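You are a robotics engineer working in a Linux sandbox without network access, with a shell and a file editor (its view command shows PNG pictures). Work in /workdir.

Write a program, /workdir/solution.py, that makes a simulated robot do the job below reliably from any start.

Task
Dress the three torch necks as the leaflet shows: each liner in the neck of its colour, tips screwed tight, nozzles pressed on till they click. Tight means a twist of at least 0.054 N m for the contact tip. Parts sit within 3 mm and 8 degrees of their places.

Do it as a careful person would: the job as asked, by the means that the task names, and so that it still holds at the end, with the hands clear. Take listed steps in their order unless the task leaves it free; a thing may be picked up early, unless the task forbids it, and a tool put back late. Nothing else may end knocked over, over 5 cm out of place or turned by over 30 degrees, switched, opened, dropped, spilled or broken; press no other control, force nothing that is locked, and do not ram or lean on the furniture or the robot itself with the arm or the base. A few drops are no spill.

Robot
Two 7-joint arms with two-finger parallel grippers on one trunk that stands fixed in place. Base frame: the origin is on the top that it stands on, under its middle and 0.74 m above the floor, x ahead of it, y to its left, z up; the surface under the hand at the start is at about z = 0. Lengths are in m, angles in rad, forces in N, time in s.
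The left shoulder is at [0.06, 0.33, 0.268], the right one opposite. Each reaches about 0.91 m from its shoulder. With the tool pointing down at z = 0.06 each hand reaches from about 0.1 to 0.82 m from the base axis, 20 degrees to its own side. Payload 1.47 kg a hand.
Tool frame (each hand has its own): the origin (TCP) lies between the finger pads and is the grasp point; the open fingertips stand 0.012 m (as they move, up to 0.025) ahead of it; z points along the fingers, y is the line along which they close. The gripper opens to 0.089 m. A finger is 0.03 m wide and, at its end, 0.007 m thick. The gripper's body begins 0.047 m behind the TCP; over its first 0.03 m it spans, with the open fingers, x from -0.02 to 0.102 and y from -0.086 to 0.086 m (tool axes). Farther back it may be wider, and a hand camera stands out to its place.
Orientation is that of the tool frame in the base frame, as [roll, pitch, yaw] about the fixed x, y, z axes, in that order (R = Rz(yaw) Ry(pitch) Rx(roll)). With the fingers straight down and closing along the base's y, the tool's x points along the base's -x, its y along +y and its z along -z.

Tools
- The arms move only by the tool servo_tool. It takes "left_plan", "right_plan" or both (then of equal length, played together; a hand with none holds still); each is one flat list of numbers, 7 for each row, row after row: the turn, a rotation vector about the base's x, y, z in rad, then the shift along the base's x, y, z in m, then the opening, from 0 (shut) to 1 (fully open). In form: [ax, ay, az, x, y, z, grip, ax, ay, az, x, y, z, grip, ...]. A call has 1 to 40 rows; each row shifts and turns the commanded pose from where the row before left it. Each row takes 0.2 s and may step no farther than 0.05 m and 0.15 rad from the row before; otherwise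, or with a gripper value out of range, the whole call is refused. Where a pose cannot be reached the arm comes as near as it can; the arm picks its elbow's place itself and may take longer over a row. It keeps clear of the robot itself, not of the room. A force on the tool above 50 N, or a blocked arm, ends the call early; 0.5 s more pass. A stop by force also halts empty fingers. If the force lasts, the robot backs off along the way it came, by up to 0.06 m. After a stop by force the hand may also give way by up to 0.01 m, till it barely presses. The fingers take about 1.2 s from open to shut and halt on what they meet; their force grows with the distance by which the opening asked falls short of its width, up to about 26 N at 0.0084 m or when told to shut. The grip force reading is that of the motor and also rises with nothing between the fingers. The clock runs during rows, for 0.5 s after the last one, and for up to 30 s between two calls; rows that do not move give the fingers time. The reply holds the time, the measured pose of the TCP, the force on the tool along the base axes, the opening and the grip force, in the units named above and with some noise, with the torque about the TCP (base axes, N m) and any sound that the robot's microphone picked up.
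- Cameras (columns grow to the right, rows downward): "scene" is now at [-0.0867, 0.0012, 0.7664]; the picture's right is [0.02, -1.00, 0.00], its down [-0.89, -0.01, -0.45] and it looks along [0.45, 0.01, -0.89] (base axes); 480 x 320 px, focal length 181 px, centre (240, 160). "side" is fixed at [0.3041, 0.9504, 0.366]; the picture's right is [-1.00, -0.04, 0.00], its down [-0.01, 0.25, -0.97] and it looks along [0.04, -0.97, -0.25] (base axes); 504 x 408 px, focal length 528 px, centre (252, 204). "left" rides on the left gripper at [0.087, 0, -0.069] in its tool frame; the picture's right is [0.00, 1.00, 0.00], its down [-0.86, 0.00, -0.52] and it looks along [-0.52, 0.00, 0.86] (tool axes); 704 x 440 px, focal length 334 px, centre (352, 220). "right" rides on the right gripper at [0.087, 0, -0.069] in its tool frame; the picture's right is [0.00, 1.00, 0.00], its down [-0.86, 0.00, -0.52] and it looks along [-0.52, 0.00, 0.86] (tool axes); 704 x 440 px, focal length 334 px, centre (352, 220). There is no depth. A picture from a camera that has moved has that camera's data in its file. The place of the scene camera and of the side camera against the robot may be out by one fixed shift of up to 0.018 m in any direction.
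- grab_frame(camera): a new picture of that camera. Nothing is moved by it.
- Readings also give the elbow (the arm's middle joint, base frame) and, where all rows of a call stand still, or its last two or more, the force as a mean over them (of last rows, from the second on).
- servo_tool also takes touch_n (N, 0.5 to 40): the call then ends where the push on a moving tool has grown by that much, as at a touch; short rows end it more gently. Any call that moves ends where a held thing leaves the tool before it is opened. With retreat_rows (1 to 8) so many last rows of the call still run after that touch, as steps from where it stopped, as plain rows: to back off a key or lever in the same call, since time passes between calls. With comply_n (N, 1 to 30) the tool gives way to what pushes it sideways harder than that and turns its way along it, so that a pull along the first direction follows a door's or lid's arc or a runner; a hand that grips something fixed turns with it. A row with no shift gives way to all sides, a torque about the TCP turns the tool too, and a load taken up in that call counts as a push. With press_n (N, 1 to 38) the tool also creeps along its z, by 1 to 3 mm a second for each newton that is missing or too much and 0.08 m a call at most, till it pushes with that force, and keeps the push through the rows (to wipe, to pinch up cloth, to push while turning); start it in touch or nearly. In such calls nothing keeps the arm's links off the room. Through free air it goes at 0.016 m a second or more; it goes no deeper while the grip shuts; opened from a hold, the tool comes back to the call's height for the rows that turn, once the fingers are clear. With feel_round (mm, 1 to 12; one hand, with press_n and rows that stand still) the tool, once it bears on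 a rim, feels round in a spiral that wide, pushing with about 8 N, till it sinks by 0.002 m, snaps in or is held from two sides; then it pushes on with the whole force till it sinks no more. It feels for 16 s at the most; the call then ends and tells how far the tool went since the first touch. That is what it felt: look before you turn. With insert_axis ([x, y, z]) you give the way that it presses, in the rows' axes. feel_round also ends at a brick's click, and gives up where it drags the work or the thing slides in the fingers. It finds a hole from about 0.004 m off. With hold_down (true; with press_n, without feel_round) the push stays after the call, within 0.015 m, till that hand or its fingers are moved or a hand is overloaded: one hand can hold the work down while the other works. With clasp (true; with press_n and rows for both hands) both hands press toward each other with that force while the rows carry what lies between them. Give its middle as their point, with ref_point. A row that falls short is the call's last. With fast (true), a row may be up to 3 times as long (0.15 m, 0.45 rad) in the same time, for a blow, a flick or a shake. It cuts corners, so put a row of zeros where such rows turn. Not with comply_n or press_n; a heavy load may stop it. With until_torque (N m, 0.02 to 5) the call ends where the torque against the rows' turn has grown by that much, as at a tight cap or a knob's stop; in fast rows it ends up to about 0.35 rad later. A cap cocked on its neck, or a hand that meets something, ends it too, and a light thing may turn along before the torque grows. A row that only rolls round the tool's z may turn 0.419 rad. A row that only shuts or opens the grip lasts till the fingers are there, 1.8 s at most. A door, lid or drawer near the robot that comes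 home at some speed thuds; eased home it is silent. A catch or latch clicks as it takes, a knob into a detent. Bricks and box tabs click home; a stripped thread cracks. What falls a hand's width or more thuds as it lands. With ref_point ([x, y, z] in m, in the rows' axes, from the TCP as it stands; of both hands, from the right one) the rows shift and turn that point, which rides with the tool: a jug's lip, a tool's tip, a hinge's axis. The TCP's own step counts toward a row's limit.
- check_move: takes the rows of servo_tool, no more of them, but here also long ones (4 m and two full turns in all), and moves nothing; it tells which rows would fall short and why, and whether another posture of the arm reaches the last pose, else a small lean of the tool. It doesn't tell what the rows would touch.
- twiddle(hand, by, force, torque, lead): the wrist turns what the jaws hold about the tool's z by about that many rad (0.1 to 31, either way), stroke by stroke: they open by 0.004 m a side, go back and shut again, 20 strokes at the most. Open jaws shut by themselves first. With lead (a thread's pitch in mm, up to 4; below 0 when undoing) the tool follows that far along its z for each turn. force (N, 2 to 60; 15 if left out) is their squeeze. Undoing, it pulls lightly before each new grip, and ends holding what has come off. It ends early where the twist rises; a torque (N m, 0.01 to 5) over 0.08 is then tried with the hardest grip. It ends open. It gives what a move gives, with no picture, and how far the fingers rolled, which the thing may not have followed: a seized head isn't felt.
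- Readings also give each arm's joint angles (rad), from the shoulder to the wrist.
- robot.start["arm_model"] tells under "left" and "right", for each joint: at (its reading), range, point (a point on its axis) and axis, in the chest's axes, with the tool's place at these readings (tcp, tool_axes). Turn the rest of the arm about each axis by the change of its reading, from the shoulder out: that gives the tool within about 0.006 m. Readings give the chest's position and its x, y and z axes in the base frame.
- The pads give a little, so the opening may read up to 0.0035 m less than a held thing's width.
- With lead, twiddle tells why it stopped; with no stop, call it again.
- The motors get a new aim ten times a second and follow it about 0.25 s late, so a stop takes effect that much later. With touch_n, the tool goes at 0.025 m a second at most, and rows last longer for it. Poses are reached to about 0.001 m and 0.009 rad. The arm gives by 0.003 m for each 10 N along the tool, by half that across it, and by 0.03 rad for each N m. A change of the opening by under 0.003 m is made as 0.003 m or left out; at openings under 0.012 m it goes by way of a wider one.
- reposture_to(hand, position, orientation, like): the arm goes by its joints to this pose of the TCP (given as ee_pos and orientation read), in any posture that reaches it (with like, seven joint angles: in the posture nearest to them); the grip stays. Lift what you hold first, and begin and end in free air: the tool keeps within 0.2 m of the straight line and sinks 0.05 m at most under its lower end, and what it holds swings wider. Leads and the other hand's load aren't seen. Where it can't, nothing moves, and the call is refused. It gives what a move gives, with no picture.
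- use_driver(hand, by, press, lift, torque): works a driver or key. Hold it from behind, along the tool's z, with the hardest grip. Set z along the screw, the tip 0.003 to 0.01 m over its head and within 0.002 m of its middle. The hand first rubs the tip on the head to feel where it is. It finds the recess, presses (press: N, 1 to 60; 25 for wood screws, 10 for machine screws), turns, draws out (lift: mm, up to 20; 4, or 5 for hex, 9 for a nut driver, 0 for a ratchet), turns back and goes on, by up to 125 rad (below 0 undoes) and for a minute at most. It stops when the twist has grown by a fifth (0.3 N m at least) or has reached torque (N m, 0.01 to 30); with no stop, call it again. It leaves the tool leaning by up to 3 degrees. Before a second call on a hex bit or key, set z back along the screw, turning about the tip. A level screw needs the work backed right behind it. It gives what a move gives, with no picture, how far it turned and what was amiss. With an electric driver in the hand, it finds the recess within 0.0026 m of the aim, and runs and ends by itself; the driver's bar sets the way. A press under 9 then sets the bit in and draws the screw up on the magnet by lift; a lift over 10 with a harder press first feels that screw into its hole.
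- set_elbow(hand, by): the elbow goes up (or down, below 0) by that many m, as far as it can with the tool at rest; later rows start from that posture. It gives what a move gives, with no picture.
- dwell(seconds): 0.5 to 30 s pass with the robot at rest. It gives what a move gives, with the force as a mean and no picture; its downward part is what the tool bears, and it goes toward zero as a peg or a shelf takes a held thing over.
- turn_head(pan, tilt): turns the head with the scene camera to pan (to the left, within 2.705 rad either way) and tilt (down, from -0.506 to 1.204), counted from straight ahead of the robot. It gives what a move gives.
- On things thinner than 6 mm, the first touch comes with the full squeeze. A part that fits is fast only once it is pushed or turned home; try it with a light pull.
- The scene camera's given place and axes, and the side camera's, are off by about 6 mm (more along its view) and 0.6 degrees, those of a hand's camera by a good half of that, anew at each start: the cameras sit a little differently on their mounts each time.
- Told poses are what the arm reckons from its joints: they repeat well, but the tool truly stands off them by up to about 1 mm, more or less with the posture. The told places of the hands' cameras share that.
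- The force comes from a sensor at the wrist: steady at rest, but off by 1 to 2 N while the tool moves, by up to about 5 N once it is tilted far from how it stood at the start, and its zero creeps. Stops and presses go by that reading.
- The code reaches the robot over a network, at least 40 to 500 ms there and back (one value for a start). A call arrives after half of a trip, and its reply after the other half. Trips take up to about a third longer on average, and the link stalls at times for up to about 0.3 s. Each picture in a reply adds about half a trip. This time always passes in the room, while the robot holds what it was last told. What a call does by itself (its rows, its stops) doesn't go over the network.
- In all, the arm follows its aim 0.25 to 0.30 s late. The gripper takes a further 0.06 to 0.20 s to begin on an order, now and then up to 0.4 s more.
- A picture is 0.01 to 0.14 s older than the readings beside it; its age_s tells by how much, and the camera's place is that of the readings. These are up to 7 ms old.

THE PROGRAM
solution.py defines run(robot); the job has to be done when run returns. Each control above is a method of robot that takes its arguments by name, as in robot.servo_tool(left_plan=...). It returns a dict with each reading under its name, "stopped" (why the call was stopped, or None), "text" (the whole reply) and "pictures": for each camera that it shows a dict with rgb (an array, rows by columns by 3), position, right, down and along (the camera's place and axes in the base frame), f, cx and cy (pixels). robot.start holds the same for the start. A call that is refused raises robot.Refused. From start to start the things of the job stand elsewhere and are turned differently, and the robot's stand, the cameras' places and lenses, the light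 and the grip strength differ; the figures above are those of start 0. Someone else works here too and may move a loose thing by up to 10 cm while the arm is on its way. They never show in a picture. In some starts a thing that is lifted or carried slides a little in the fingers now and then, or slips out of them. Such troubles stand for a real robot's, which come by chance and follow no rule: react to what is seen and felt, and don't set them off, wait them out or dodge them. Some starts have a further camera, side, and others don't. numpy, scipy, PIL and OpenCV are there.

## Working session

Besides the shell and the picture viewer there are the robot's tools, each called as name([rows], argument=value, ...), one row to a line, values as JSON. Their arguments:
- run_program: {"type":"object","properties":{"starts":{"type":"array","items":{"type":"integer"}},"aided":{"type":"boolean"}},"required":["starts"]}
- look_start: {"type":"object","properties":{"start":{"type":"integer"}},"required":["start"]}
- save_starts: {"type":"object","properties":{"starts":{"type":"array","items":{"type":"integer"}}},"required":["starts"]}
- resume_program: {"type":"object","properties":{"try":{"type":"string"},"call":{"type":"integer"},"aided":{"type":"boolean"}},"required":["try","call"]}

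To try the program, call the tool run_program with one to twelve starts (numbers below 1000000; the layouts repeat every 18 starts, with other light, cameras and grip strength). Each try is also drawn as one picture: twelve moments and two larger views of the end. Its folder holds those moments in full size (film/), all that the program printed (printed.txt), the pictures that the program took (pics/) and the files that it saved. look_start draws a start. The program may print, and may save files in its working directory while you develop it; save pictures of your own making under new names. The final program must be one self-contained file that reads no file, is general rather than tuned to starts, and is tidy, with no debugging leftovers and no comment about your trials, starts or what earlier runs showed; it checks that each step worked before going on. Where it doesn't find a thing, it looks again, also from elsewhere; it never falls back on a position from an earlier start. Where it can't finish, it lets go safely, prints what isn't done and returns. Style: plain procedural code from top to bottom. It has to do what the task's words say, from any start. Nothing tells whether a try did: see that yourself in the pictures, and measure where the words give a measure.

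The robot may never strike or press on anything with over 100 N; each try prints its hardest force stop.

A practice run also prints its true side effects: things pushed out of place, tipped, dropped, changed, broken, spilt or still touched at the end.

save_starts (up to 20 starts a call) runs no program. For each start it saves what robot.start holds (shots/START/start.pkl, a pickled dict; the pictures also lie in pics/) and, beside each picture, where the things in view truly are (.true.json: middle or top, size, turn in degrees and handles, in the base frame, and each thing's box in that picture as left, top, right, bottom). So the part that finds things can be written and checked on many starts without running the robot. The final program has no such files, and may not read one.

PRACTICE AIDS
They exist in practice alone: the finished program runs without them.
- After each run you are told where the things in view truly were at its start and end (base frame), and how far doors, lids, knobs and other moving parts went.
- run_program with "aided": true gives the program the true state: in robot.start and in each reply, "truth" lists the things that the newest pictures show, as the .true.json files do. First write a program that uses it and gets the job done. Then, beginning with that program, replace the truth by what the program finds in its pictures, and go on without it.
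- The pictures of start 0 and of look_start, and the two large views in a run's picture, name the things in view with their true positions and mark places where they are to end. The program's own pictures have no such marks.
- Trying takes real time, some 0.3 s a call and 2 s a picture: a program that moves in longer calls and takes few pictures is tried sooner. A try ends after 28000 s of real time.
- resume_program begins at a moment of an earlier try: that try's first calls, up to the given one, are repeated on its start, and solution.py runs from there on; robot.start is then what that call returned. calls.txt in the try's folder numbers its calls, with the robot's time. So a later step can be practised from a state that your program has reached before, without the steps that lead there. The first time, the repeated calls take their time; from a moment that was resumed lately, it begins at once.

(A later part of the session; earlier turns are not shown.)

```bash
cd /workdir && cat src/70_grasps.py dev/load.py dev/survdata.py /tmp/t4.py; cat dev/mont.py dev/last.sh; ls runs shots | head -60
```

```text
# ---------------------------------------------------------------- choosing a grasp

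APPROACH = 0.055


def tool_at(R, point, across, bite, width):
    """The tool's pose that has the point on its pads, `across` from their middle and `bite` behind their end."""
    return pose(R, point - R @ [across, 0, finger_end(width) - bite])


def ends(kind, T):
    """The poses that count as this one: parts that look alike from both ends may be taken either way up."""
    return [T] if kind in ("tip", "nozzle") else [T, flipped(kind, T)]


def end_grasps(kind, T):
    """Grasps by the top, in which the part can go onto a neck; each with its cost and the part's pose as held."""
    width = 2 * np.interp(BARE[kind] + 2 * MM, *profile(kind).T)
    for U, lean, roll in product(ends(kind, T), np.radians([0, 12, -12, 24, -24, 35, -35]), np.radians(np.arange(0, 360, 10))):
        if lean == 0 or kind not in ("tip", "nozzle"):
            R = U[:3, :3] @ turn(roll * Z) @ turn(lean * Y) @ DOWN
            across = -np.clip(0.025 * lean, -0.009, 0.009)
            height = BARE[kind] - 1.5 * MM * bool(lean) + (0.016 - abs(across)) * abs(np.sin(lean))
            yield tool_at(R, apply(U, height * Z), across, 0, width), 4 * abs(lean), U


def side_grasps(kind, T):
    """Grasps across the foot, which leave the top free for the other hand."""
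    r = radius(kind)
    for U, side, roll, pitch in product(ends(kind, T), (1, -1), np.radians([0, 8, -8, 16, -16, 24, -24]), np.radians([0, 8, -8])):
        axis = U[:3, 2]
        R = turn(roll * axis) @ frame(unit(axis * axis[2] - Z), -side * axis) @ turn(pitch * Y)
        for bite in np.array([r - 1.7 * MM, r - 3.2 * MM, r - 5 * MM, r - 7.5 * MM]).clip(1.3 * MM):
            edge = apply(U, (min(BARE[kind], 0.5 * length(kind)) - 3 * MM - 0.025 * max(0, -side * pitch)) * Z)
            if bite >= 0.35 * r:
                yield tool_at(R, edge, -side * 0.016, bite, 2 * r), 3 * abs(roll) + 6 * abs(pitch) + 2 * (1 - bite / r) + 0.8 * (side < 0), U


def any_grasps(kind, T):
    """Grasps across the part or over its ends, good only for carrying it elsewhere; each with its width."""
    axis, r = T[:3, 2], radius(kind)
    level = [unit(np.cross(axis, Z))] if abs(axis[2]) < 0.95 else heading(np.arange(0, np.pi, 0.26))
    holds = [(closing, share, 2 * r) for closing in level for share in (0.5, 0.3, 0.7)] + [(axis, 0.5, length(kind))]
    for (closing, share, width), side, lean, roll in product(holds, (1, -1), np.radians(np.arange(-48, 49, 12)), np.radians([0, 12, -12])):
        down = unit(closing * closing[2] - Z)
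        R = frame(down, side * np.cross(closing, down)) @ turn(roll * X) @ turn(lean * Y)
        for across, bite in product((0, 0.011, -0.011), (r - 1.4 * MM, 0.6 * r, 0.35 * r)):
            cost = 1.5 * abs(lean) + 5 * abs(roll) + 2 * abs(share - 0.5) + 2 * (1 - bite / r) + 0.5 * (closing is axis)
            yield tool_at(R, apply(T, share * length(kind) * Z), across, bite, width), cost, width


def grasp_options(kind, T):
    """All grasps, as (use, tool pose, cost, the part's pose, its width between the pads)."""
    options = [("fit", tool, cost, U, 2 * np.interp(BARE[kind] + 2 * MM, *profile(kind).T)) for tool, cost, U in end_grasps(kind, T)]
    if kind not in ("ring", "diffuser") and abs(T[2, 2]) < 0.9:
        options += [("pass", tool, cost + 1, U, 2 * radius(kind)) for tool, cost, U in side_grasps(kind, T)]
    tipped = kind in ("ring", "diffuser") and abs(T[2, 2]) < 0.7
    for tool, cost, width in any_grasps(kind, T):
        upright = abs(tool[:3, 2] @ T[:3, 2]) > 0.55 and abs(tool[:3, 1] @ T[:3, 2]) < 0.3
        options.append(("shift", tool, cost + 5.5 + 3 * (tipped and not upright), T, width))
    return [option for option in options if option[1][2, 2] < -0.6]


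def plan_grasp(job, part, hands=HANDS, near=None):
    """The best grasp of a part, or None; with `near`, grasps close to that pose of the tool are favoured."""
    options, boxes, best = grasp_options(part["kind"], part["pose"]), room_boxes(job, part=part), None
    for use in ("fit", "pass", "shift"):
        for hand, slack, width in product(hands, (0.014, 0.008), sorted({round(o[4], 4) for o in options if o[0] == use})):
            group = [o for o in options if o[0] == use and round(o[4], 4) == width]
            targets = np.array([o[1] for o in group])
            costs = np.array([o[2] for o in group]) + (slack < 0.01)
            costs += ramp(norm(part["pose"][:2, 3] - job["arms"][hand]["points"][0, :2]), 0.3, 0.8)
            for failed_hand, failed in job["failed grasps"]:
                costs += 4 * (failed_hand == hand) * (norm((targets - failed)[:, :3] * [0.1, 0.1, 0.1, 1]).max(1) < 0.02)
            if near is not None:
                costs += np.minimum(1.5, 3 * norm(targets[:, :3, :3] - near[:3, :3]).max(1))
            if best is None or costs.min() < best["cost"]:
                body = arm_body(job, other(hand), job["park"][other(hand)])
                carried = gripper_boxes(width + slack) + finger_boxes(width)
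                postures, rated = rate_poses(job, hand, targets, costs, -APPROACH * targets[:, :3, 2], carried, boxes, body)
                k = rated.argmin()
                if rated[k] < (best["cost"] if best else np.inf):
                    best = {"use": use, "hand": hand, "tool": targets[k], "joints": postures[k], "cost": rated[k],
                            "width": width, "opening": width + slack, "pose": group[k][3]}
    return best
import pickle,glob,time,json,sys,os
for f in sorted(glob.glob('/workdir/src/*.py')): exec(compile(open(f).read(),f,'exec'))
np.set_printoptions(suppress=True,linewidth=200)
def mvec(M):
    D=inverse(CAMERA)@M; return (np.r_[D[:3,3],rotvec(D[:3,:3])]*1000).round(2)
def mount_of(m):
    m=np.array(m)*1e-3
    return CAMERA@pose(turn(m[3:]),m[:3])
def truths(layout):
    T={}
    for f in glob.glob(f'/workdir/shots/{layout%18}/pics/*.true.json'):
        for t in json.load(open(f))['things']: T[(t['name'],tuple(t['centre']))]=t
    out=[]
    for t in T.values():
        n=t['name']; k=n.replace(' wire','') if 'liner' in n else n.split()[-1]
        if k=='leaflet': out.append((k,t)); continue
        a=heading(np.radians(t['yaw'])) if t['tilt']>45 else Z
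        out.append((k,pose(frame(a,X if a[2] else Z),np.array(t['centre'])-a*length(k)/2)))
    return out
def bgr(view,sc=1): return cv2.resize((np.clip(view['rgb'][...,::-1],0,1)*255).astype(np.uint8),None,fx=sc,fy=sc,interpolation=cv2.INTER_CUBIC)
def dots(im,uv,sc=1,col=(0,0,255),r=0):
    for u in (np.reshape(uv,(-1,2))+.5)*sc-.5:
        if abs(u).max()<1e4: cv2.circle(im,(int(round(u[0])),int(round(u[1]))),r,col,-1)
def drawbox(im,view,b,sc=1,col=(0,255,0)):
    T,h=b; C=np.array([[i,j,k] for i in(-1,1) for j in(-1,1) for k in(-1,1)])
    P=apply(T,C*h)
    if apply(inverse(view['camera']),P)[:,2].min()<.01: return
    uv=project(view,P)
    for i in range(8):
        for j in range(i):
            if abs(C[i]-C[j]).sum()==2: cv2.line(im,tuple(((uv[i]*sc+.5)).astype(int)),tuple((uv[j]*sc+.5).astype(int)),col,1,cv2.LINE_AA)
def tile(ims,cols):
    h=max(i.shape[0] for i in ims); w=max(i.shape[1] for i in ims); M=np.zeros((-(-len(ims)//cols)*h,cols*w,3),np.uint8)
    for k,i in enumerate(ims): M[k//cols*h:k//cols*h+i.shape[0],k%cols*w:k%cols*w+i.shape[1]]=i
    return M
def fake_job(layout,dressed=()):
    st=pickle.load(open(f'/workdir/shots/{layout}/start.pkl','rb')); arms={k:arm_model(st,k) for k in HANDS}
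    tr=truths(layout); nb=[T for k,T in tr if k=='blue liner'][0][:3,3]*[1,1,0]; N=nb+[-.065,-.25,0]; lf=[T for k,T in tr if k=='leaflet'][0]
    necks={'blue':N+.085*Y,'red':N,'yellow':N-.085*Y}; T=pose(p=N)
    F=[box(T,[-0.028,-0.138,0],[0.063,0.138,0.009]),box(T,[-0.008,-0.121,0],[0.047,0.121,0.033])]+[box(pose(p=f),[-0.009,-0.013,0],[0.038,0.013,0.07]) for f in necks.values()]
    a=np.radians(lf['yaw']+90); TL=pose(turn(a*Z),np.array(lf['centre'])*[1,1,0]-.0965*heading(a))@pose(turn((LEAFLET_LEAN-np.pi/2)*Y))
    F+=[box(pose(p=nb),[-.017,-.076,0],[.017,.076,.022]),box(TL,[-.004,-.216,-.17],[LEAFLET_SLANT+.008,.216,.004])]
    job={'reading':dict(st),'arms':arms,'held':{h:None for h in HANDS},'necks':necks,'dressed':{c:list(dressed) for c in necks},'stand':stand_boxes(arms),'furniture':F,
      'parts':[{'kind':k,'pose':T,'fit':1} for k,T in tr if k!='leaflet'],'failed grasps':[],'park':{h:park_posture(arms[h]) for h in HANDS}}
    for h in HANDS: put(job,h,job['park'][h])
    return job
def put(job,h,q):
    T=tool_poses(job['arms'][h],q)[0]; job['reading'].update({h+'_joint angles':q,h+'_ee_pos':T[:3,3],h+'_orientation':Rotation.from_matrix(T[:3,:3]).as_euler('xyz')})
def survey_views(s):
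    am,D=pickle.load(open(f'/workdir/runs/007_start{s}/data.pkl','rb'))
    st=pickle.load(open(f'/workdir/shots/{s%18}/start.pkl','rb')); st=dict(st,arm_model=am); arms={k:arm_model(st,k) for k in HANDS}
    M={h:camera_mount([make_view(p,CAMERA,r[h+'_grip_width']) for tag,hand,r,p in D if hand==h and tag=='survey'])[0] for h in HANDS}
    V=[]
    for tag,h,r,p in D:
        if tag!='survey': continue
        v=make_view(p,M[h],r[h+'_grip_width'])
        v['boxes']=stand_boxes(arms)+[(v['tool']@b[0],b[1]) for b in gripper_boxes(v['width'])[:7]]
        v['balls']=[(c,rad+.008) for k in HANDS for c,rad,l in zip(arm_balls(arms[k],r[k+'_joint angles'])[0],arms[k]['radii'],arms[k]['links']) if l<5 or k!=h]
        v['depth']=depth_picture(v,v['boxes'],v['balls']); v['hand']=h
        V.append(v)
    for h in HANDS:
        t=table_tint([v for v in V if v['hand']==h])
        for v in V:
            if v['hand']==h: v['tint']=t
    return V
exec(open('/workdir/dev/load.py').read())
n=0;t=time.time()
for L in range(18):
    job=fake_job(L)
    for kinds in (('blue liner','red liner','yellow liner'),('ring',),('diffuser',),('tip',),('nozzle',)):
        todo=[p for p in job['parts'] if p['kind'] in kinds]
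        for p in todo:
            g=plan_grasp(job,p); n+=1
            if g is None: print(L,p['kind'],middle(p['kind'],p['pose']).round(3),'NONE'); continue
            way=free_way(job,g['hand'],g['joints'])
            if g['cost']>(3.3 if g['use']=='pass' else 2) or way is None: print(L,p['kind'],middle(p['kind'],p['pose'])[:2].round(3),g['use'],g['hand'],round(g['cost'],1),'tilt',np.degrees(np.arccos(-g['tool'][2,2])).round(),g['joints'].round(1),round(g['opening']-g['width'],3),way and len(way))
        job['parts']=[p for p in job['parts'] if p['kind'] not in kinds]
        for c in job['dressed']: job['dressed'][c].append(kinds[0])
print((time.time()-t)/n)
import sys,glob,cv2,numpy as np,os
# usage: mont.py out cols scale [crop=x0,y0,x1,y1] [rot] files...
a=sys.argv[1:]; out=a[0]; cols=int(a[1]); sc=float(a[2]); a=a[3:]
crop=None; rot=False
while a[0].startswith('crop=') or a[0]=='rot':
    if a[0]=='rot': rot=True
    else: crop=list(map(int,a[0][5:].split(',')))
    a=a[1:]
ims=[]
for f in a:
    im=cv2.imread(f)
    if crop: im=im[crop[1]:crop[3],crop[0]:crop[2]]
    if rot: im=im[::-1,::-1]
    im=cv2.resize(im,None,fx=sc,fy=sc,interpolation=cv2.INTER_CUBIC if sc>1 else cv2.INTER_AREA)
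    cv2.putText(im,os.path.basename(f)[:-4],(3,13),0,0.45,(0,255,255),1)
    ims.append(im)
h=max(i.shape[0] for i in ims); w=max(i.shape[1] for i in ims)
rows=(len(ims)+cols-1)//cols
M=np.zeros((rows*h,cols*w,3),np.uint8)
for k,i in enumerate(ims): M[k//cols*h:k//cols*h+i.shape[0],k%cols*w:k%cols*w+i.shape[1]]=i
cv2.imwrite(out,M)
#!/bin/bash
ls -d /workdir/runs/* | sort | tail -${1:-1}
runs:
002_start0
003_start0
003_start3
004_start0
005_start18
006_start18
007_start0
007_start20
007_start29
007_start31
007_start33

shots:
0
1
10
11
12
13
14
15
16
17
2
3
4
5
6
7
8
9
```

View /workdir/start0/pics/000_scene.png

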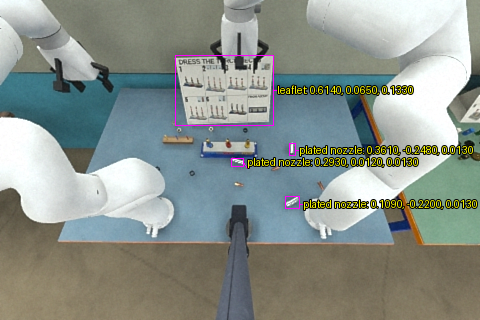

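```bash
cd /workdir && cat dev/lib1.py dev/exp6.py; ls runs/006_start18/pics | head -100; ls runs/006_start18
```

```text
import numpy as np, cv2, pickle
from scipy.spatial.transform import Rotation as Rot
np.set_printoptions(suppress=True,linewidth=200)
def rpy(o): return Rot.from_euler('xyz',o).as_matrix()
DOWN=np.diag([-1.,1.,-1.])
def Rz(a): return Rot.from_rotvec([0,0,a]).as_matrix()
def Ry(a): return Rot.from_rotvec([0,a,0]).as_matrix()
def Rx(a): return Rot.from_rotvec([a,0,0]).as_matrix()
CAM=np.array([0.08665,0,-0.0697]); ALONG=np.array([-0.517,0,0.856])
LOG=open('log.txt','w')
def log(*a): print(*a,file=LOG,flush=True)
def tipz(w): return 0.011+np.sqrt(.055**2-(.0355-(.0888-w)/2)**2)-.042
class H:
    def __init__(s,robot):
        s.r=robot; s.last=robot.start; s.g={h:(robot.start[h+'_grip_width']/0.0888 if robot.start[h+'_gripper_force']<5 else 0) for h in('left','right')}
    def pose(s,h): return np.array(s.last[h+'_ee_pos']),rpy(s.last[h+'_orientation'])
    def rep(s,h,tag=''):
        r=s.last; extra=[l for l in r['text'].split('\n') if not any(l.startswith(k) for k in('left_','right_','clock','chest','head','left joints','right joints'))]
        log(tag,h[0],r['clock'],(np.array(r[h+'_ee_pos'])*1000).round(1),np.round(Rot.from_matrix(s.pose(h)[1]@DOWN).as_rotvec(),3),'F',r[h+'_ft_force'],'T',r[h+'_ft_torque'],'w',r[h+'_grip_width'],r[h+'_gripper_force'],extra or '')
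    def rows(s,h,rows,tag='',**kw):
        s.last=s.r.servo_tool(**{h+'_plan':[float(x) for r in rows for x in list(r)+[min(1,s.g[h])]]},**kw); s.rep(h,tag); return s.last
    def go(s,h,p=None,R=None,g=None,step=0.04,tag='',hold=0,**kw):
        p0,R0=s.pose(h)
        if R is None: R=R0
        if p is None: p=p0
        if g is not None: s.g[h]=g/.0888
        rv=Rot.from_matrix(R@R0.T).as_rotvec(); d=np.array(p)-p0
        n=int(min(40-hold,max(1,np.ceil(np.linalg.norm(d)/step),np.ceil(np.linalg.norm(rv)/0.14))))
        return s.rows(h,[list(rv/n)+list(d/n)]*n+[[0]*6]*hold,tag,**kw)
    def by(s,h,d,**kw): return s.go(h,s.pose(h)[0]+np.array(d)/1000,**kw)
    def snap(s,c,names=()):
        r=s.r.grab_frame(camera=c)
        for t in r.get('truth',[]):
            if any(n in t['name'] for n in names) and np.hypot(t['centre'][0]-.34,t['centre'][1]-.05)<.11: log('    truth',t['name'],t['centre'],t['tilt'],t['yaw'],t['foot_top_z'])
        return r
    def look(s,h,pt,dist,yaw,pitch):
        R=Rz(yaw)@Ry(pitch)@DOWN
        s.go(h,np.array(pt)-R@(ALONG*dist+CAM),R)
def fr(z,x):
    z=np.array(z,float);z/=np.linalg.norm(z);y=np.cross(z,x);y/=np.linalg.norm(y);return np.c_[np.cross(y,z),y,z]
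def jump(h,hand,p,R,twist=0,tag='jump'):
    A=h.arms[hand]; T=pose(R,p)[None]; q,ok=solve_joints(A,T,elbow_up_seeds(A,T,twist))
    log('  want',q[0].round(2),ok)
    h.last=h.r.reposture_to(hand=hand,position=[float(x) for x in p],orientation=[float(x) for x in Rot.from_matrix(R).as_euler('xyz')],like=[float(x) for x in q[0]])
    h.rep(hand,tag); log('  got ',np.round(h.last[hand+'_joint angles'],2))
def fine(h,hand,p,R=None,n=3):
    for i in range(n):
        if np.abs(h.pose(hand)[0]-p).max()<.0003: break
        h.go(hand,p,R,tag='fine')
def truth(h,names):
    for t in h.last.get('truth',[]):
        if any(n in t['name'] for n in names) and t['centre'][2]>.03: log('    truth',t['name'],t['centre'],t['tilt'],t['yaw'],t['foot_top_z'])

def where(h,name,near):
    T=[t for t in h.last['truth'] if name in t['name']]
    t=min(T,key=lambda t:np.linalg.norm(np.array(t['centre'])-near)); log('   T',t['name'],t['centre'],t['tilt'],t['yaw'],t['foot_top_z']); return np.array(t['centre'])
def run(robot):
    h=H(robot); L='left'; R='right'; h.arms={k:arm_model(robot.start,k) for k in HANDS}
    N=np.array([.340,.050,.127]); Ro=Rz(1.0)@Ry(-.7)@DOWN
    jump(h,R,[.27,-.06,.19],Ro)
    for name,p,w,ztip,hgt in (('red wire',[.405,.25,.004],.005,.040,.05),('ring',[.235,.213,0],.023,.003,.012),('diffuser',[.465,.307,0],.02,.003,.014)):
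        p=np.array(p); Rg=DOWN if name!='diffuser' else Rz(-.4)@DOWN
        z=ztip+finger_end(w)+.001
        jump(h,L,[p[0],p[1],.2],Rg); h.go(L,[p[0],p[1],z+.04],Rg,w+.016); h.snap(L); where(h,name,p) if 0 else 0
        h.go(L,[p[0],p[1],z],Rg,step=.02); fine(h,L,np.array([p[0],p[1],z]),Rg); h.go(L,g=0,tag='grip'); h.snap(L)
        off=h.pose(L)[0][2]-p[2]
        h.go(L,[p[0],p[1],.15+off],Rg,step=.02); h.snap(L); where(h,name,h.pose(L)[0])
        t=N+[0,0,off+.008]
        h.go(L,t+[0,0,.015],DOWN); h.go(L,t,DOWN); fine(h,L,t,DOWN); h.snap(L); h.snap(R); where(h,name,N)
        h.by(L,[0,0,-18],step=.0005,touch_n=3,tag='in'); h.snap(R); where(h,name,N)
        if h.last['stopped']:
            h.rows(L,[[0]*6]*5,press_n=5,feel_round=3,tag='feel'); where(h,name,N)
        goal={'red wire':.129-.036,'ring':.091,'diffuser':.103}[name]+off
        h.go(L,h.pose(L)[0]*[1,1,0]+[0,0,goal],step=.002,touch_n=4,tag='down'); h.snap(R); where(h,name,N)
        h.go(L,g=w+.012,hold=4,tag='open'); h.snap(R); h.snap(L); where(h,name,N)
        h.go(L,N+[0,0,.09],DOWN); h.snap(R); h.snap(L); where(h,name,N)
    for name,c,yaw,r,ln,wd in (('tip',[.261,-.163,.006],114,.006,.037,.012),('nozzle',[.109,-.220,.013],-59,.012,.054,.024)):
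        if name=='nozzle': c,yaw=[.361,-.248,.013],172
        jump(h,L,[.33,.3,.25],Rz(-1)@DOWN)
        a=heading(np.radians(yaw)); base=np.array(c)-a*ln/2
        Rg=fr(-Z,-a); p=base+a*((.013 if name=='tip' else .024)-.016); p[2]=.0262 if name=='tip' else .028
        jump(h,R,p+[0,0,.12],Rg); h.go(R,p+[0,0,.03],Rg,wd+.018); h.snap(R); h.go(R,p,Rg); h.go(R,g=0,tag='grip'); h.snap(R)
        G=inverse(pose(h.pose(R)[1],h.pose(R)[0]))@pose(fr(a,Z),base)
        h.by(R,[0,0,60],step=.02); h.snap(R); where(h,name,p)
        a2=unit([0,1,1]); P=pose(fr(a2,[0,-1,1]),[.3,-.12,.22]); TA=P@inverse(G)
        jump(h,R,TA[:3,3],TA[:3,:3]); where(h,name,P[:3,3])
        e=.0155 if name=='tip' else .0265
        RB=fr(-a2,-X); pB=P[:3,3]+a2*(e+.025)
        jump(h,L,pB+a2*.08,RB); h.go(L,g=wd+.016); h.snap(L); h.snap(R)
        h.go(L,pB+a2*.02,RB); h.snap(L); h.go(L,pB,RB,step=.002,touch_n=5); h.snap(L); h.snap(R)
        h.go(L,g=0,tag='grip'); h.rep(R)
        h.go(R,g=wd+.018,hold=2); h.rep(L); h.go(R,h.pose(R)[0]-TA[:3,2]*.06); h.snap(L); h.snap(R); where(h,name,P[:3,3])
        h.go(R,[.26,-.16,.22]); jump(h,L,N+[0,0,.12],DOWN)
        jump(h,R,[.27,-.06,.19],Ro); h.go(R,g=.0888)
        top=0 if name=='tip' else .028
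        t=N+[0,0,e+.025+.008+top]
        h.go(L,t,DOWN); fine(h,L,t,DOWN); h.snap(L); h.snap(R); q=where(h,name,N)
        t[:2]+=N[:2]-q[:2]; fine(h,L,t,DOWN); h.snap(L); h.snap(R); q=where(h,name,N)
        if name=='tip':
            h.by(L,[0,0,-16],step=.0004,touch_n=4,tag='in'); h.snap(R); where(h,name,N)
            h.rows(L,[[0]*6]*5,press_n=5,tag='press'); where(h,name,N)
            for i in range(2):
                h.last=robot.twiddle(hand=L,by=28,lead=1.0,torque=.08); h.rep(L,'twiddle'); where(h,name,N)
        else:
            h.by(L,[0,0,-40],step=.001,touch_n=4,tag='in'); h.snap(R); where(h,name,N)
            h.by(L,[0,0,-30],step=.001,touch_n=4,tag='in'); h.snap(R); where(h,name,N)
            for f in (5,10,15,20,25):
                h.rows(L,[[0]*6]*5,press_n=f,tag='press'); where(h,name,N)
            h.snap(R)
            h.by(L,[0,0,8],step=.0004,touch_n=5,tag='pull'); where(h,name,N)
            h.go(L,g=.04,hold=4,tag='open'); where(h,name,N)
        h.snap(R); h.snap(L)
        h.by(L,[0,0,70]); h.snap(R); h.snap(L)
000_left.json
000_left.png
000_right.json
000_right.png
000_scene.json
000_scene.png
000_side.json
000_side.png
005_left.json
005_left.png
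011_left.json
011_left.png
014_left.json
014_left.png
021_left.json
021_left.png
022_right.json
022_right.png
025_right.json
025_right.png
027_right.json
027_right.png
030_right.json
030_right.png
031_left.json
031_left.png
033_right.json
033_right.png
034_left.json
034_left.png
038_left.json
038_left.png
045_left.json
045_left.png
047_left.json
047_left.png
054_left.json
054_left.png
055_right.json
055_right.png
058_right.json
058_right.png
062_right.json
062_right.png
064_right.json
064_right.png
065_left.json
065_left.png
068_right.json
068_right.png
069_left.json
069_left.png
073_left.json
073_left.png
080_left.json
080_left.png
083_left.json
083_left.png
090_left.json
090_left.png
091_right.json
091_right.png
094_right.json
094_right.png
096_right.json
096_right.png
098_right.json
098_right.png
099_left.json
099_left.png
102_right.json
102_right.png
103_left.json
103_left.png
107_right.json
107_right.png
111_right.json
111_right.png
113_right.json
113_right.png
118_left.json
118_left.png
119_right.json
119_right.png
121_left.json
121_left.png
123_left.json
123_left.png
124_right.json
124_right.png
129_left.json
129_left.png
130_right.json
130_right.png
140_left.json
140_left.png
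141_right.json
141_right.png
146_left.json
146_left.png
calls.txt
film
film.png
log.txt
pics
printed.txt
solution.py
```

```bash
cd /workdir && P=runs/006_start18/pics; python3 dev/mont.py v/a.png 3 0.66 $P/021_left.png $P/022_right.png $P/030_right.png $P/054_left.png $P/055_right.png $P/064_right.png $P/090_left.png $P/091_right.png $P/102_right.png $P/123_left.png $P/129_left.png $P/130_right.png; cat runs/006_start18/calls.txt | sed -n 1,12p; grep -n -A12 "twiddle" runs/006_start18/log.txt | head -30; grep -A14 "^in" runs/006_start18/log.txt | tail -50 | cut -c1-260
```

```text
1 6.7 s reposture_to
2 8.9 s reposture_to
3 11.0 s servo_tool
4 11.2 s grab_frame
5 12.6 s servo_tool
6 13.6 s servo_tool
7 14.6 s servo_tool
8 16.1 s servo_tool
9 16.4 s grab_frame
10 18.9 s servo_tool
11 19.1 s grab_frame
12 21.2 s servo_tool
128:twiddle l 191.9 [497.  100.6 150. ] [ 0.001  0.003 -0.004] F [0.0, -0.3, 0.3] T [0.04, 0.0, 0.02] w 0.0 20.9 ['fingers rolled: 0.0', 'strokes: 0', 'stopped: the jaws are shut, and hold nothing']
129-   T contact tip [0.183, 0.0, 0.006] 91 -104.0 [0.0, 0.013]
130:twiddle l 194.2 [497.  100.6 150. ] [ 0.001  0.003 -0.004] F [-0.1, -0.2, 0.2] T [0.03, -0.01, 0.01] w 0.0 20.9 ['fingers rolled: 0.0', 'strokes: 0', 'stopped: the jaws are shut, and hold nothing']
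131-   T contact tip [0.183, 0.0, 0.006] 91 -104.0 [0.0, 0.013]
132- l 196.1 [497.3 100.6 219.2] [ 0.001  0.002 -0.004] F [0.3, -0.3, 0.4] T [0.03, 0.06, 0.01] w 0.0 21.4 
133-  want [ 0.11 -0.72  0.    2.59 -0.    1.28  2.25] [ True]
134-jump l 203.3 [330.1 299.8 249.8] [-0.002 -0.005 -1.001] F [0.2, 0.1, -0.1] T [-0.02, 0.03, 0.01] w 0.0 20.8 
135-  got  [ 0.13 -0.73 -0.02  2.59 -0.01  1.27  2.26]
136-  want [ 0.24 -0.37  0.    2.65  0.    0.86  0.38] [ True]
137-jump r 207.1 [ 380.  -250.3  147.8] [-0.003  0.001  3.001] F [0.2, 0.0, 0.0] T [0.0, 0.03, -0.01] w 0.0887 0.0 
138-  got  [ 0.24 -0.37  0.    2.65  0.    0.86  0.39]
139- r 209.0 [ 379.5 -250.8   58.3] [0.008 0.002 3.001] F [0.1, -0.1, -0.2] T [0.03, 0.01, 0.0] w 0.0423 0.1 
140- r 210.4 [ 380.3 -250.5   28.2] [-0.004  0.001  3.009] F [0.1, -0.2, 0.0] T [0.03, 0.01, 0.0] w 0.0423 0.0 
141-grip r 212.0 [ 379.7 -251.1   27.9] [-0.004  0.001  3.009] F [0.0, -0.1, -0.2] T [0.0, -0.01, 0.0] w 0.0257 27.8 
142- r 213.7 [ 379.8 -250.9   88.1] [-0.004  0.001  3.009] F [0.3, -0.2, -0.5] T [0.03, 0.02, 0.01] w 0.0257 28.0 
--
in l 122.4 [340.1  49.7 145.2] [-0.002 -0.005 -0.002] F [0.2, 0.0, 0.2] T [-0.01, 0.04, 0.0] w 0.0192 27.5 
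   T gas diffuser [0.342, 0.05, 0.126] 0 -159.0 [0.119, 0.133]
down l 124.3 [339.6  49.6 142. ] [-0.002 -0.003 -0.002] F [-1.8, -0.3, 0.2] T [0.01, 0.12, 0.01] w 0.0192 27.9 ["stopped in row 4 (left hand): the force on the tool changed by as much as was asked; the commanded pose now lies on the row's line, as far along as
   T gas diffuser [0.341, 0.05, 0.123] 0 -160.0 [0.116, 0.13]
open l 126.9 [339.9  49.6 142.4] [-0.002 -0.003 -0.002] F [0.3, -0.2, 0.0] T [0.02, 0.05, 0.01] w 0.0325 0.1 
   T gas diffuser [0.34, 0.05, 0.099] 0 -161.0 [0.092, 0.106]
 l 128.8 [340.5  49.8 181.5] [-0.002 -0.003 -0.002] F [0.1, 0.0, 0.0] T [-0.02, 0.03, 0.01] w 0.0325 0.0 ["left hand out of reach, approached as far as the arm can: row 2 (row 2: the arm would meet the robot's body; short by 0.036 m and 0.0 rad)"]
   T gas diffuser [0.34, 0.05, 0.099] 0 -161.0 [0.092, 0.106]
  want [ 0.11 -0.72  0.    2.59 -0.    1.28  2.25] [ True]
jump l 131.9 [330.1 299.7 249.7] [-0.     0.003 -1.002] F [-0.1, -0.1, 0.3] T [0.01, -0.01, 0.01] w 0.0325 0.1 
  got  [ 0.14 -0.72 -0.02  2.59 -0.02  1.28  2.27]
  want [ 0.61 -0.68  0.    2.87  0.    0.95  1.76] [ True]
jump r 134.1 [ 269.6 -183.   146.2] [-0.    -0.001  1.992] F [0.1, -0.1, -0.1] T [0.01, 0.03, 0.0] w 0.0887 0.1 
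  got  [ 0.58 -0.68  0.03  2.87  0.02  0.95  1.74]
 r 135.4 [ 270.1 -182.6   56.7] [-0.002  0.006  1.992] F [0.3, 0.2, -0.1] T [-0.02, 0.04, 0.01] w 0.042 1.1 
--
in l 187.5 [496.9  99.8 159.5] [ 0.002  0.003 -0.004] F [-0.1, -0.1, 0.4] T [0.01, -0.01, 0.01] w 0.0 20.6 
   T contact tip [0.183, 0.0, 0.006] 91 -104.0 [0.0, 0.013]
press l 189.7 [497.  100.7 149.7] [ 0.001  0.003 -0.004] F [-0.1, -0.2, 0.3] T [0.03, -0.01, 0.01] w 0.0 21.2 
   T contact tip [0.183, 0.0, 0.006] 91 -104.0 [0.0, 0.013]
twiddle l 191.9 [497.  100.6 150. ] [ 0.001  0.003 -0.004] F [0.0, -0.3, 0.3] T [0.04, 0.0, 0.02] w 0.0 20.9 ['fingers rolled: 0.0', 'strokes: 0', 'stopped: the jaws are shut, and hold nothing']
   T contact tip [0.183, 0.0, 0.006] 91 -104.0 [0.0, 0.013]
twiddle l 194.2 [497.  100.6 150. ] [ 0.001  0.003 -0.004] F [-0.1, -0.2, 0.2] T [0.03, -0.01, 0.01] w 0.0 20.9 ['fingers rolled: 0.0', 'strokes: 0', 'stopped: the jaws are shut, and hold nothing']
   T contact tip [0.183, 0.0, 0.006] 91 -104.0 [0.0, 0.013]
 l 196.1 [497.3 100.6 219.2] [ 0.001  0.002 -0.004] F [0.3, -0.3, 0.4] T [0.03, 0.06, 0.01] w 0.0 21.4 
  want [ 0.11 -0.72  0.    2.59 -0.    1.28  2.25] [ True]
jump l 203.3 [330.1 299.8 249.8] [-0.002 -0.005 -1.001] F [0.2, 0.1, -0.1] T [-0.02, 0.03, 0.01] w 0.0 20.8 
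  got  [ 0.13 -0.73 -0.02  2.59 -0.01  1.27  2.26]
  want [ 0.24 -0.37  0.    2.65  0.    0.86  0.38] [ True]
jump r 207.1 [ 380.  -250.3  147.8] [-0.003  0.001  3.001] F [0.2, 0.0, 0.0] T [0.0, 0.03, -0.01] w 0.0887 0.0 
  got  [ 0.24 -0.37  0.    2.65  0.    0.86  0.39]
--
in l 260.9 [342.5  50.3 174.2] [-0.002  0.    -0.006] F [0.4, -0.1, 0.5] T [0.0, 0.06, 0.01] w 0.0257 28.0 
   T plated nozzle [0.341, 0.051, 0.15] 0 -91.0 [0.123, 0.177]
in l 264.9 [342.3  49.3 163.4] [0.002 0.    0.002] F [0.7, -1.0, 0.1] T [0.0, 0.07, 0.02] w 0.0257 27.6 ["stopped in row 15 (left hand): the force on the tool changed by as much as was asked; the commanded pose now lies on the row's line, as far along as the t
   T plated nozzle [0.341, 0.05, 0.139] 1 -90.0 [0.111, 0.166]
press l 267.1 [342.4  49.4 163.2] [-0.001 -0.     0.002] F [-1.4, -0.9, 5.4] T [0.01, 0.13, 0.02] w 0.0257 28.0 
   T plated nozzle [0.341, 0.05, 0.139] 1 -90.0 [0.111, 0.166]
press l 268.9 [343.2  49.3 160.5] [-0.001 -0.     0.002] F [-1.9, 0.9, 8.9] T [0.04, 0.19, -0.01] w 0.0257 27.9 
   T plated nozzle [0.341, 0.05, 0.136] 3 -90.0 [0.109, 0.164]
press l 270.6 [345.4  48.8 157.7] [ 0.001 -0.005  0.004] F [0.4, 3.0, 14.0] T [0.07, 0.12, 0.02] w 0.0257 28.1 
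   T plated nozzle [0.344, 0.05, 0.135] 8 -90.0 [0.106, 0.163]
press l 272.4 [343.7  49.3 146.3] [ 0.001 -0.003  0.004] F [-2.0, 2.4, 11.8] T [0.13, 0.08, 0.0] w 0.0257 28.1 ['heard: snap']
   T plated nozzle [0.342, 0.05, 0.124] 6 -90.0 [0.095, 0.152]
press l 274.2 [344.4  49.3 132.3] [-0.002 -0.003  0.004] F [-0.7, 3.6, 14.4] T [0.08, 0.18, 0.0] w 0.0257 27.5 
   T plated nozzle [0.34, 0.05, 0.119] 2 -90.0 [0.092, 0.147]
pull l 275.7 [344.3  49.4 132.2] [-0.004 -0.009  0.004] F [3.0, -2.3, 0.2] T [-0.08, 0.02, 0.02] w 0.0257 28.2 ["stopped in row 2 (left hand): the force on the tool changed by as much as was asked; the commanded pose now lies on the row's line, as far along as
   T plated nozzle [0.34, 0.05, 0.119] 2 -90.0 [0.092, 0.147]
open l 278.1 [342.4  50.1 132.1] [0.004 0.    0.004] F [0.4, 0.1, 0.4] T [-0.01, 0.07, 0.01] w 0.0399 0.1 
```

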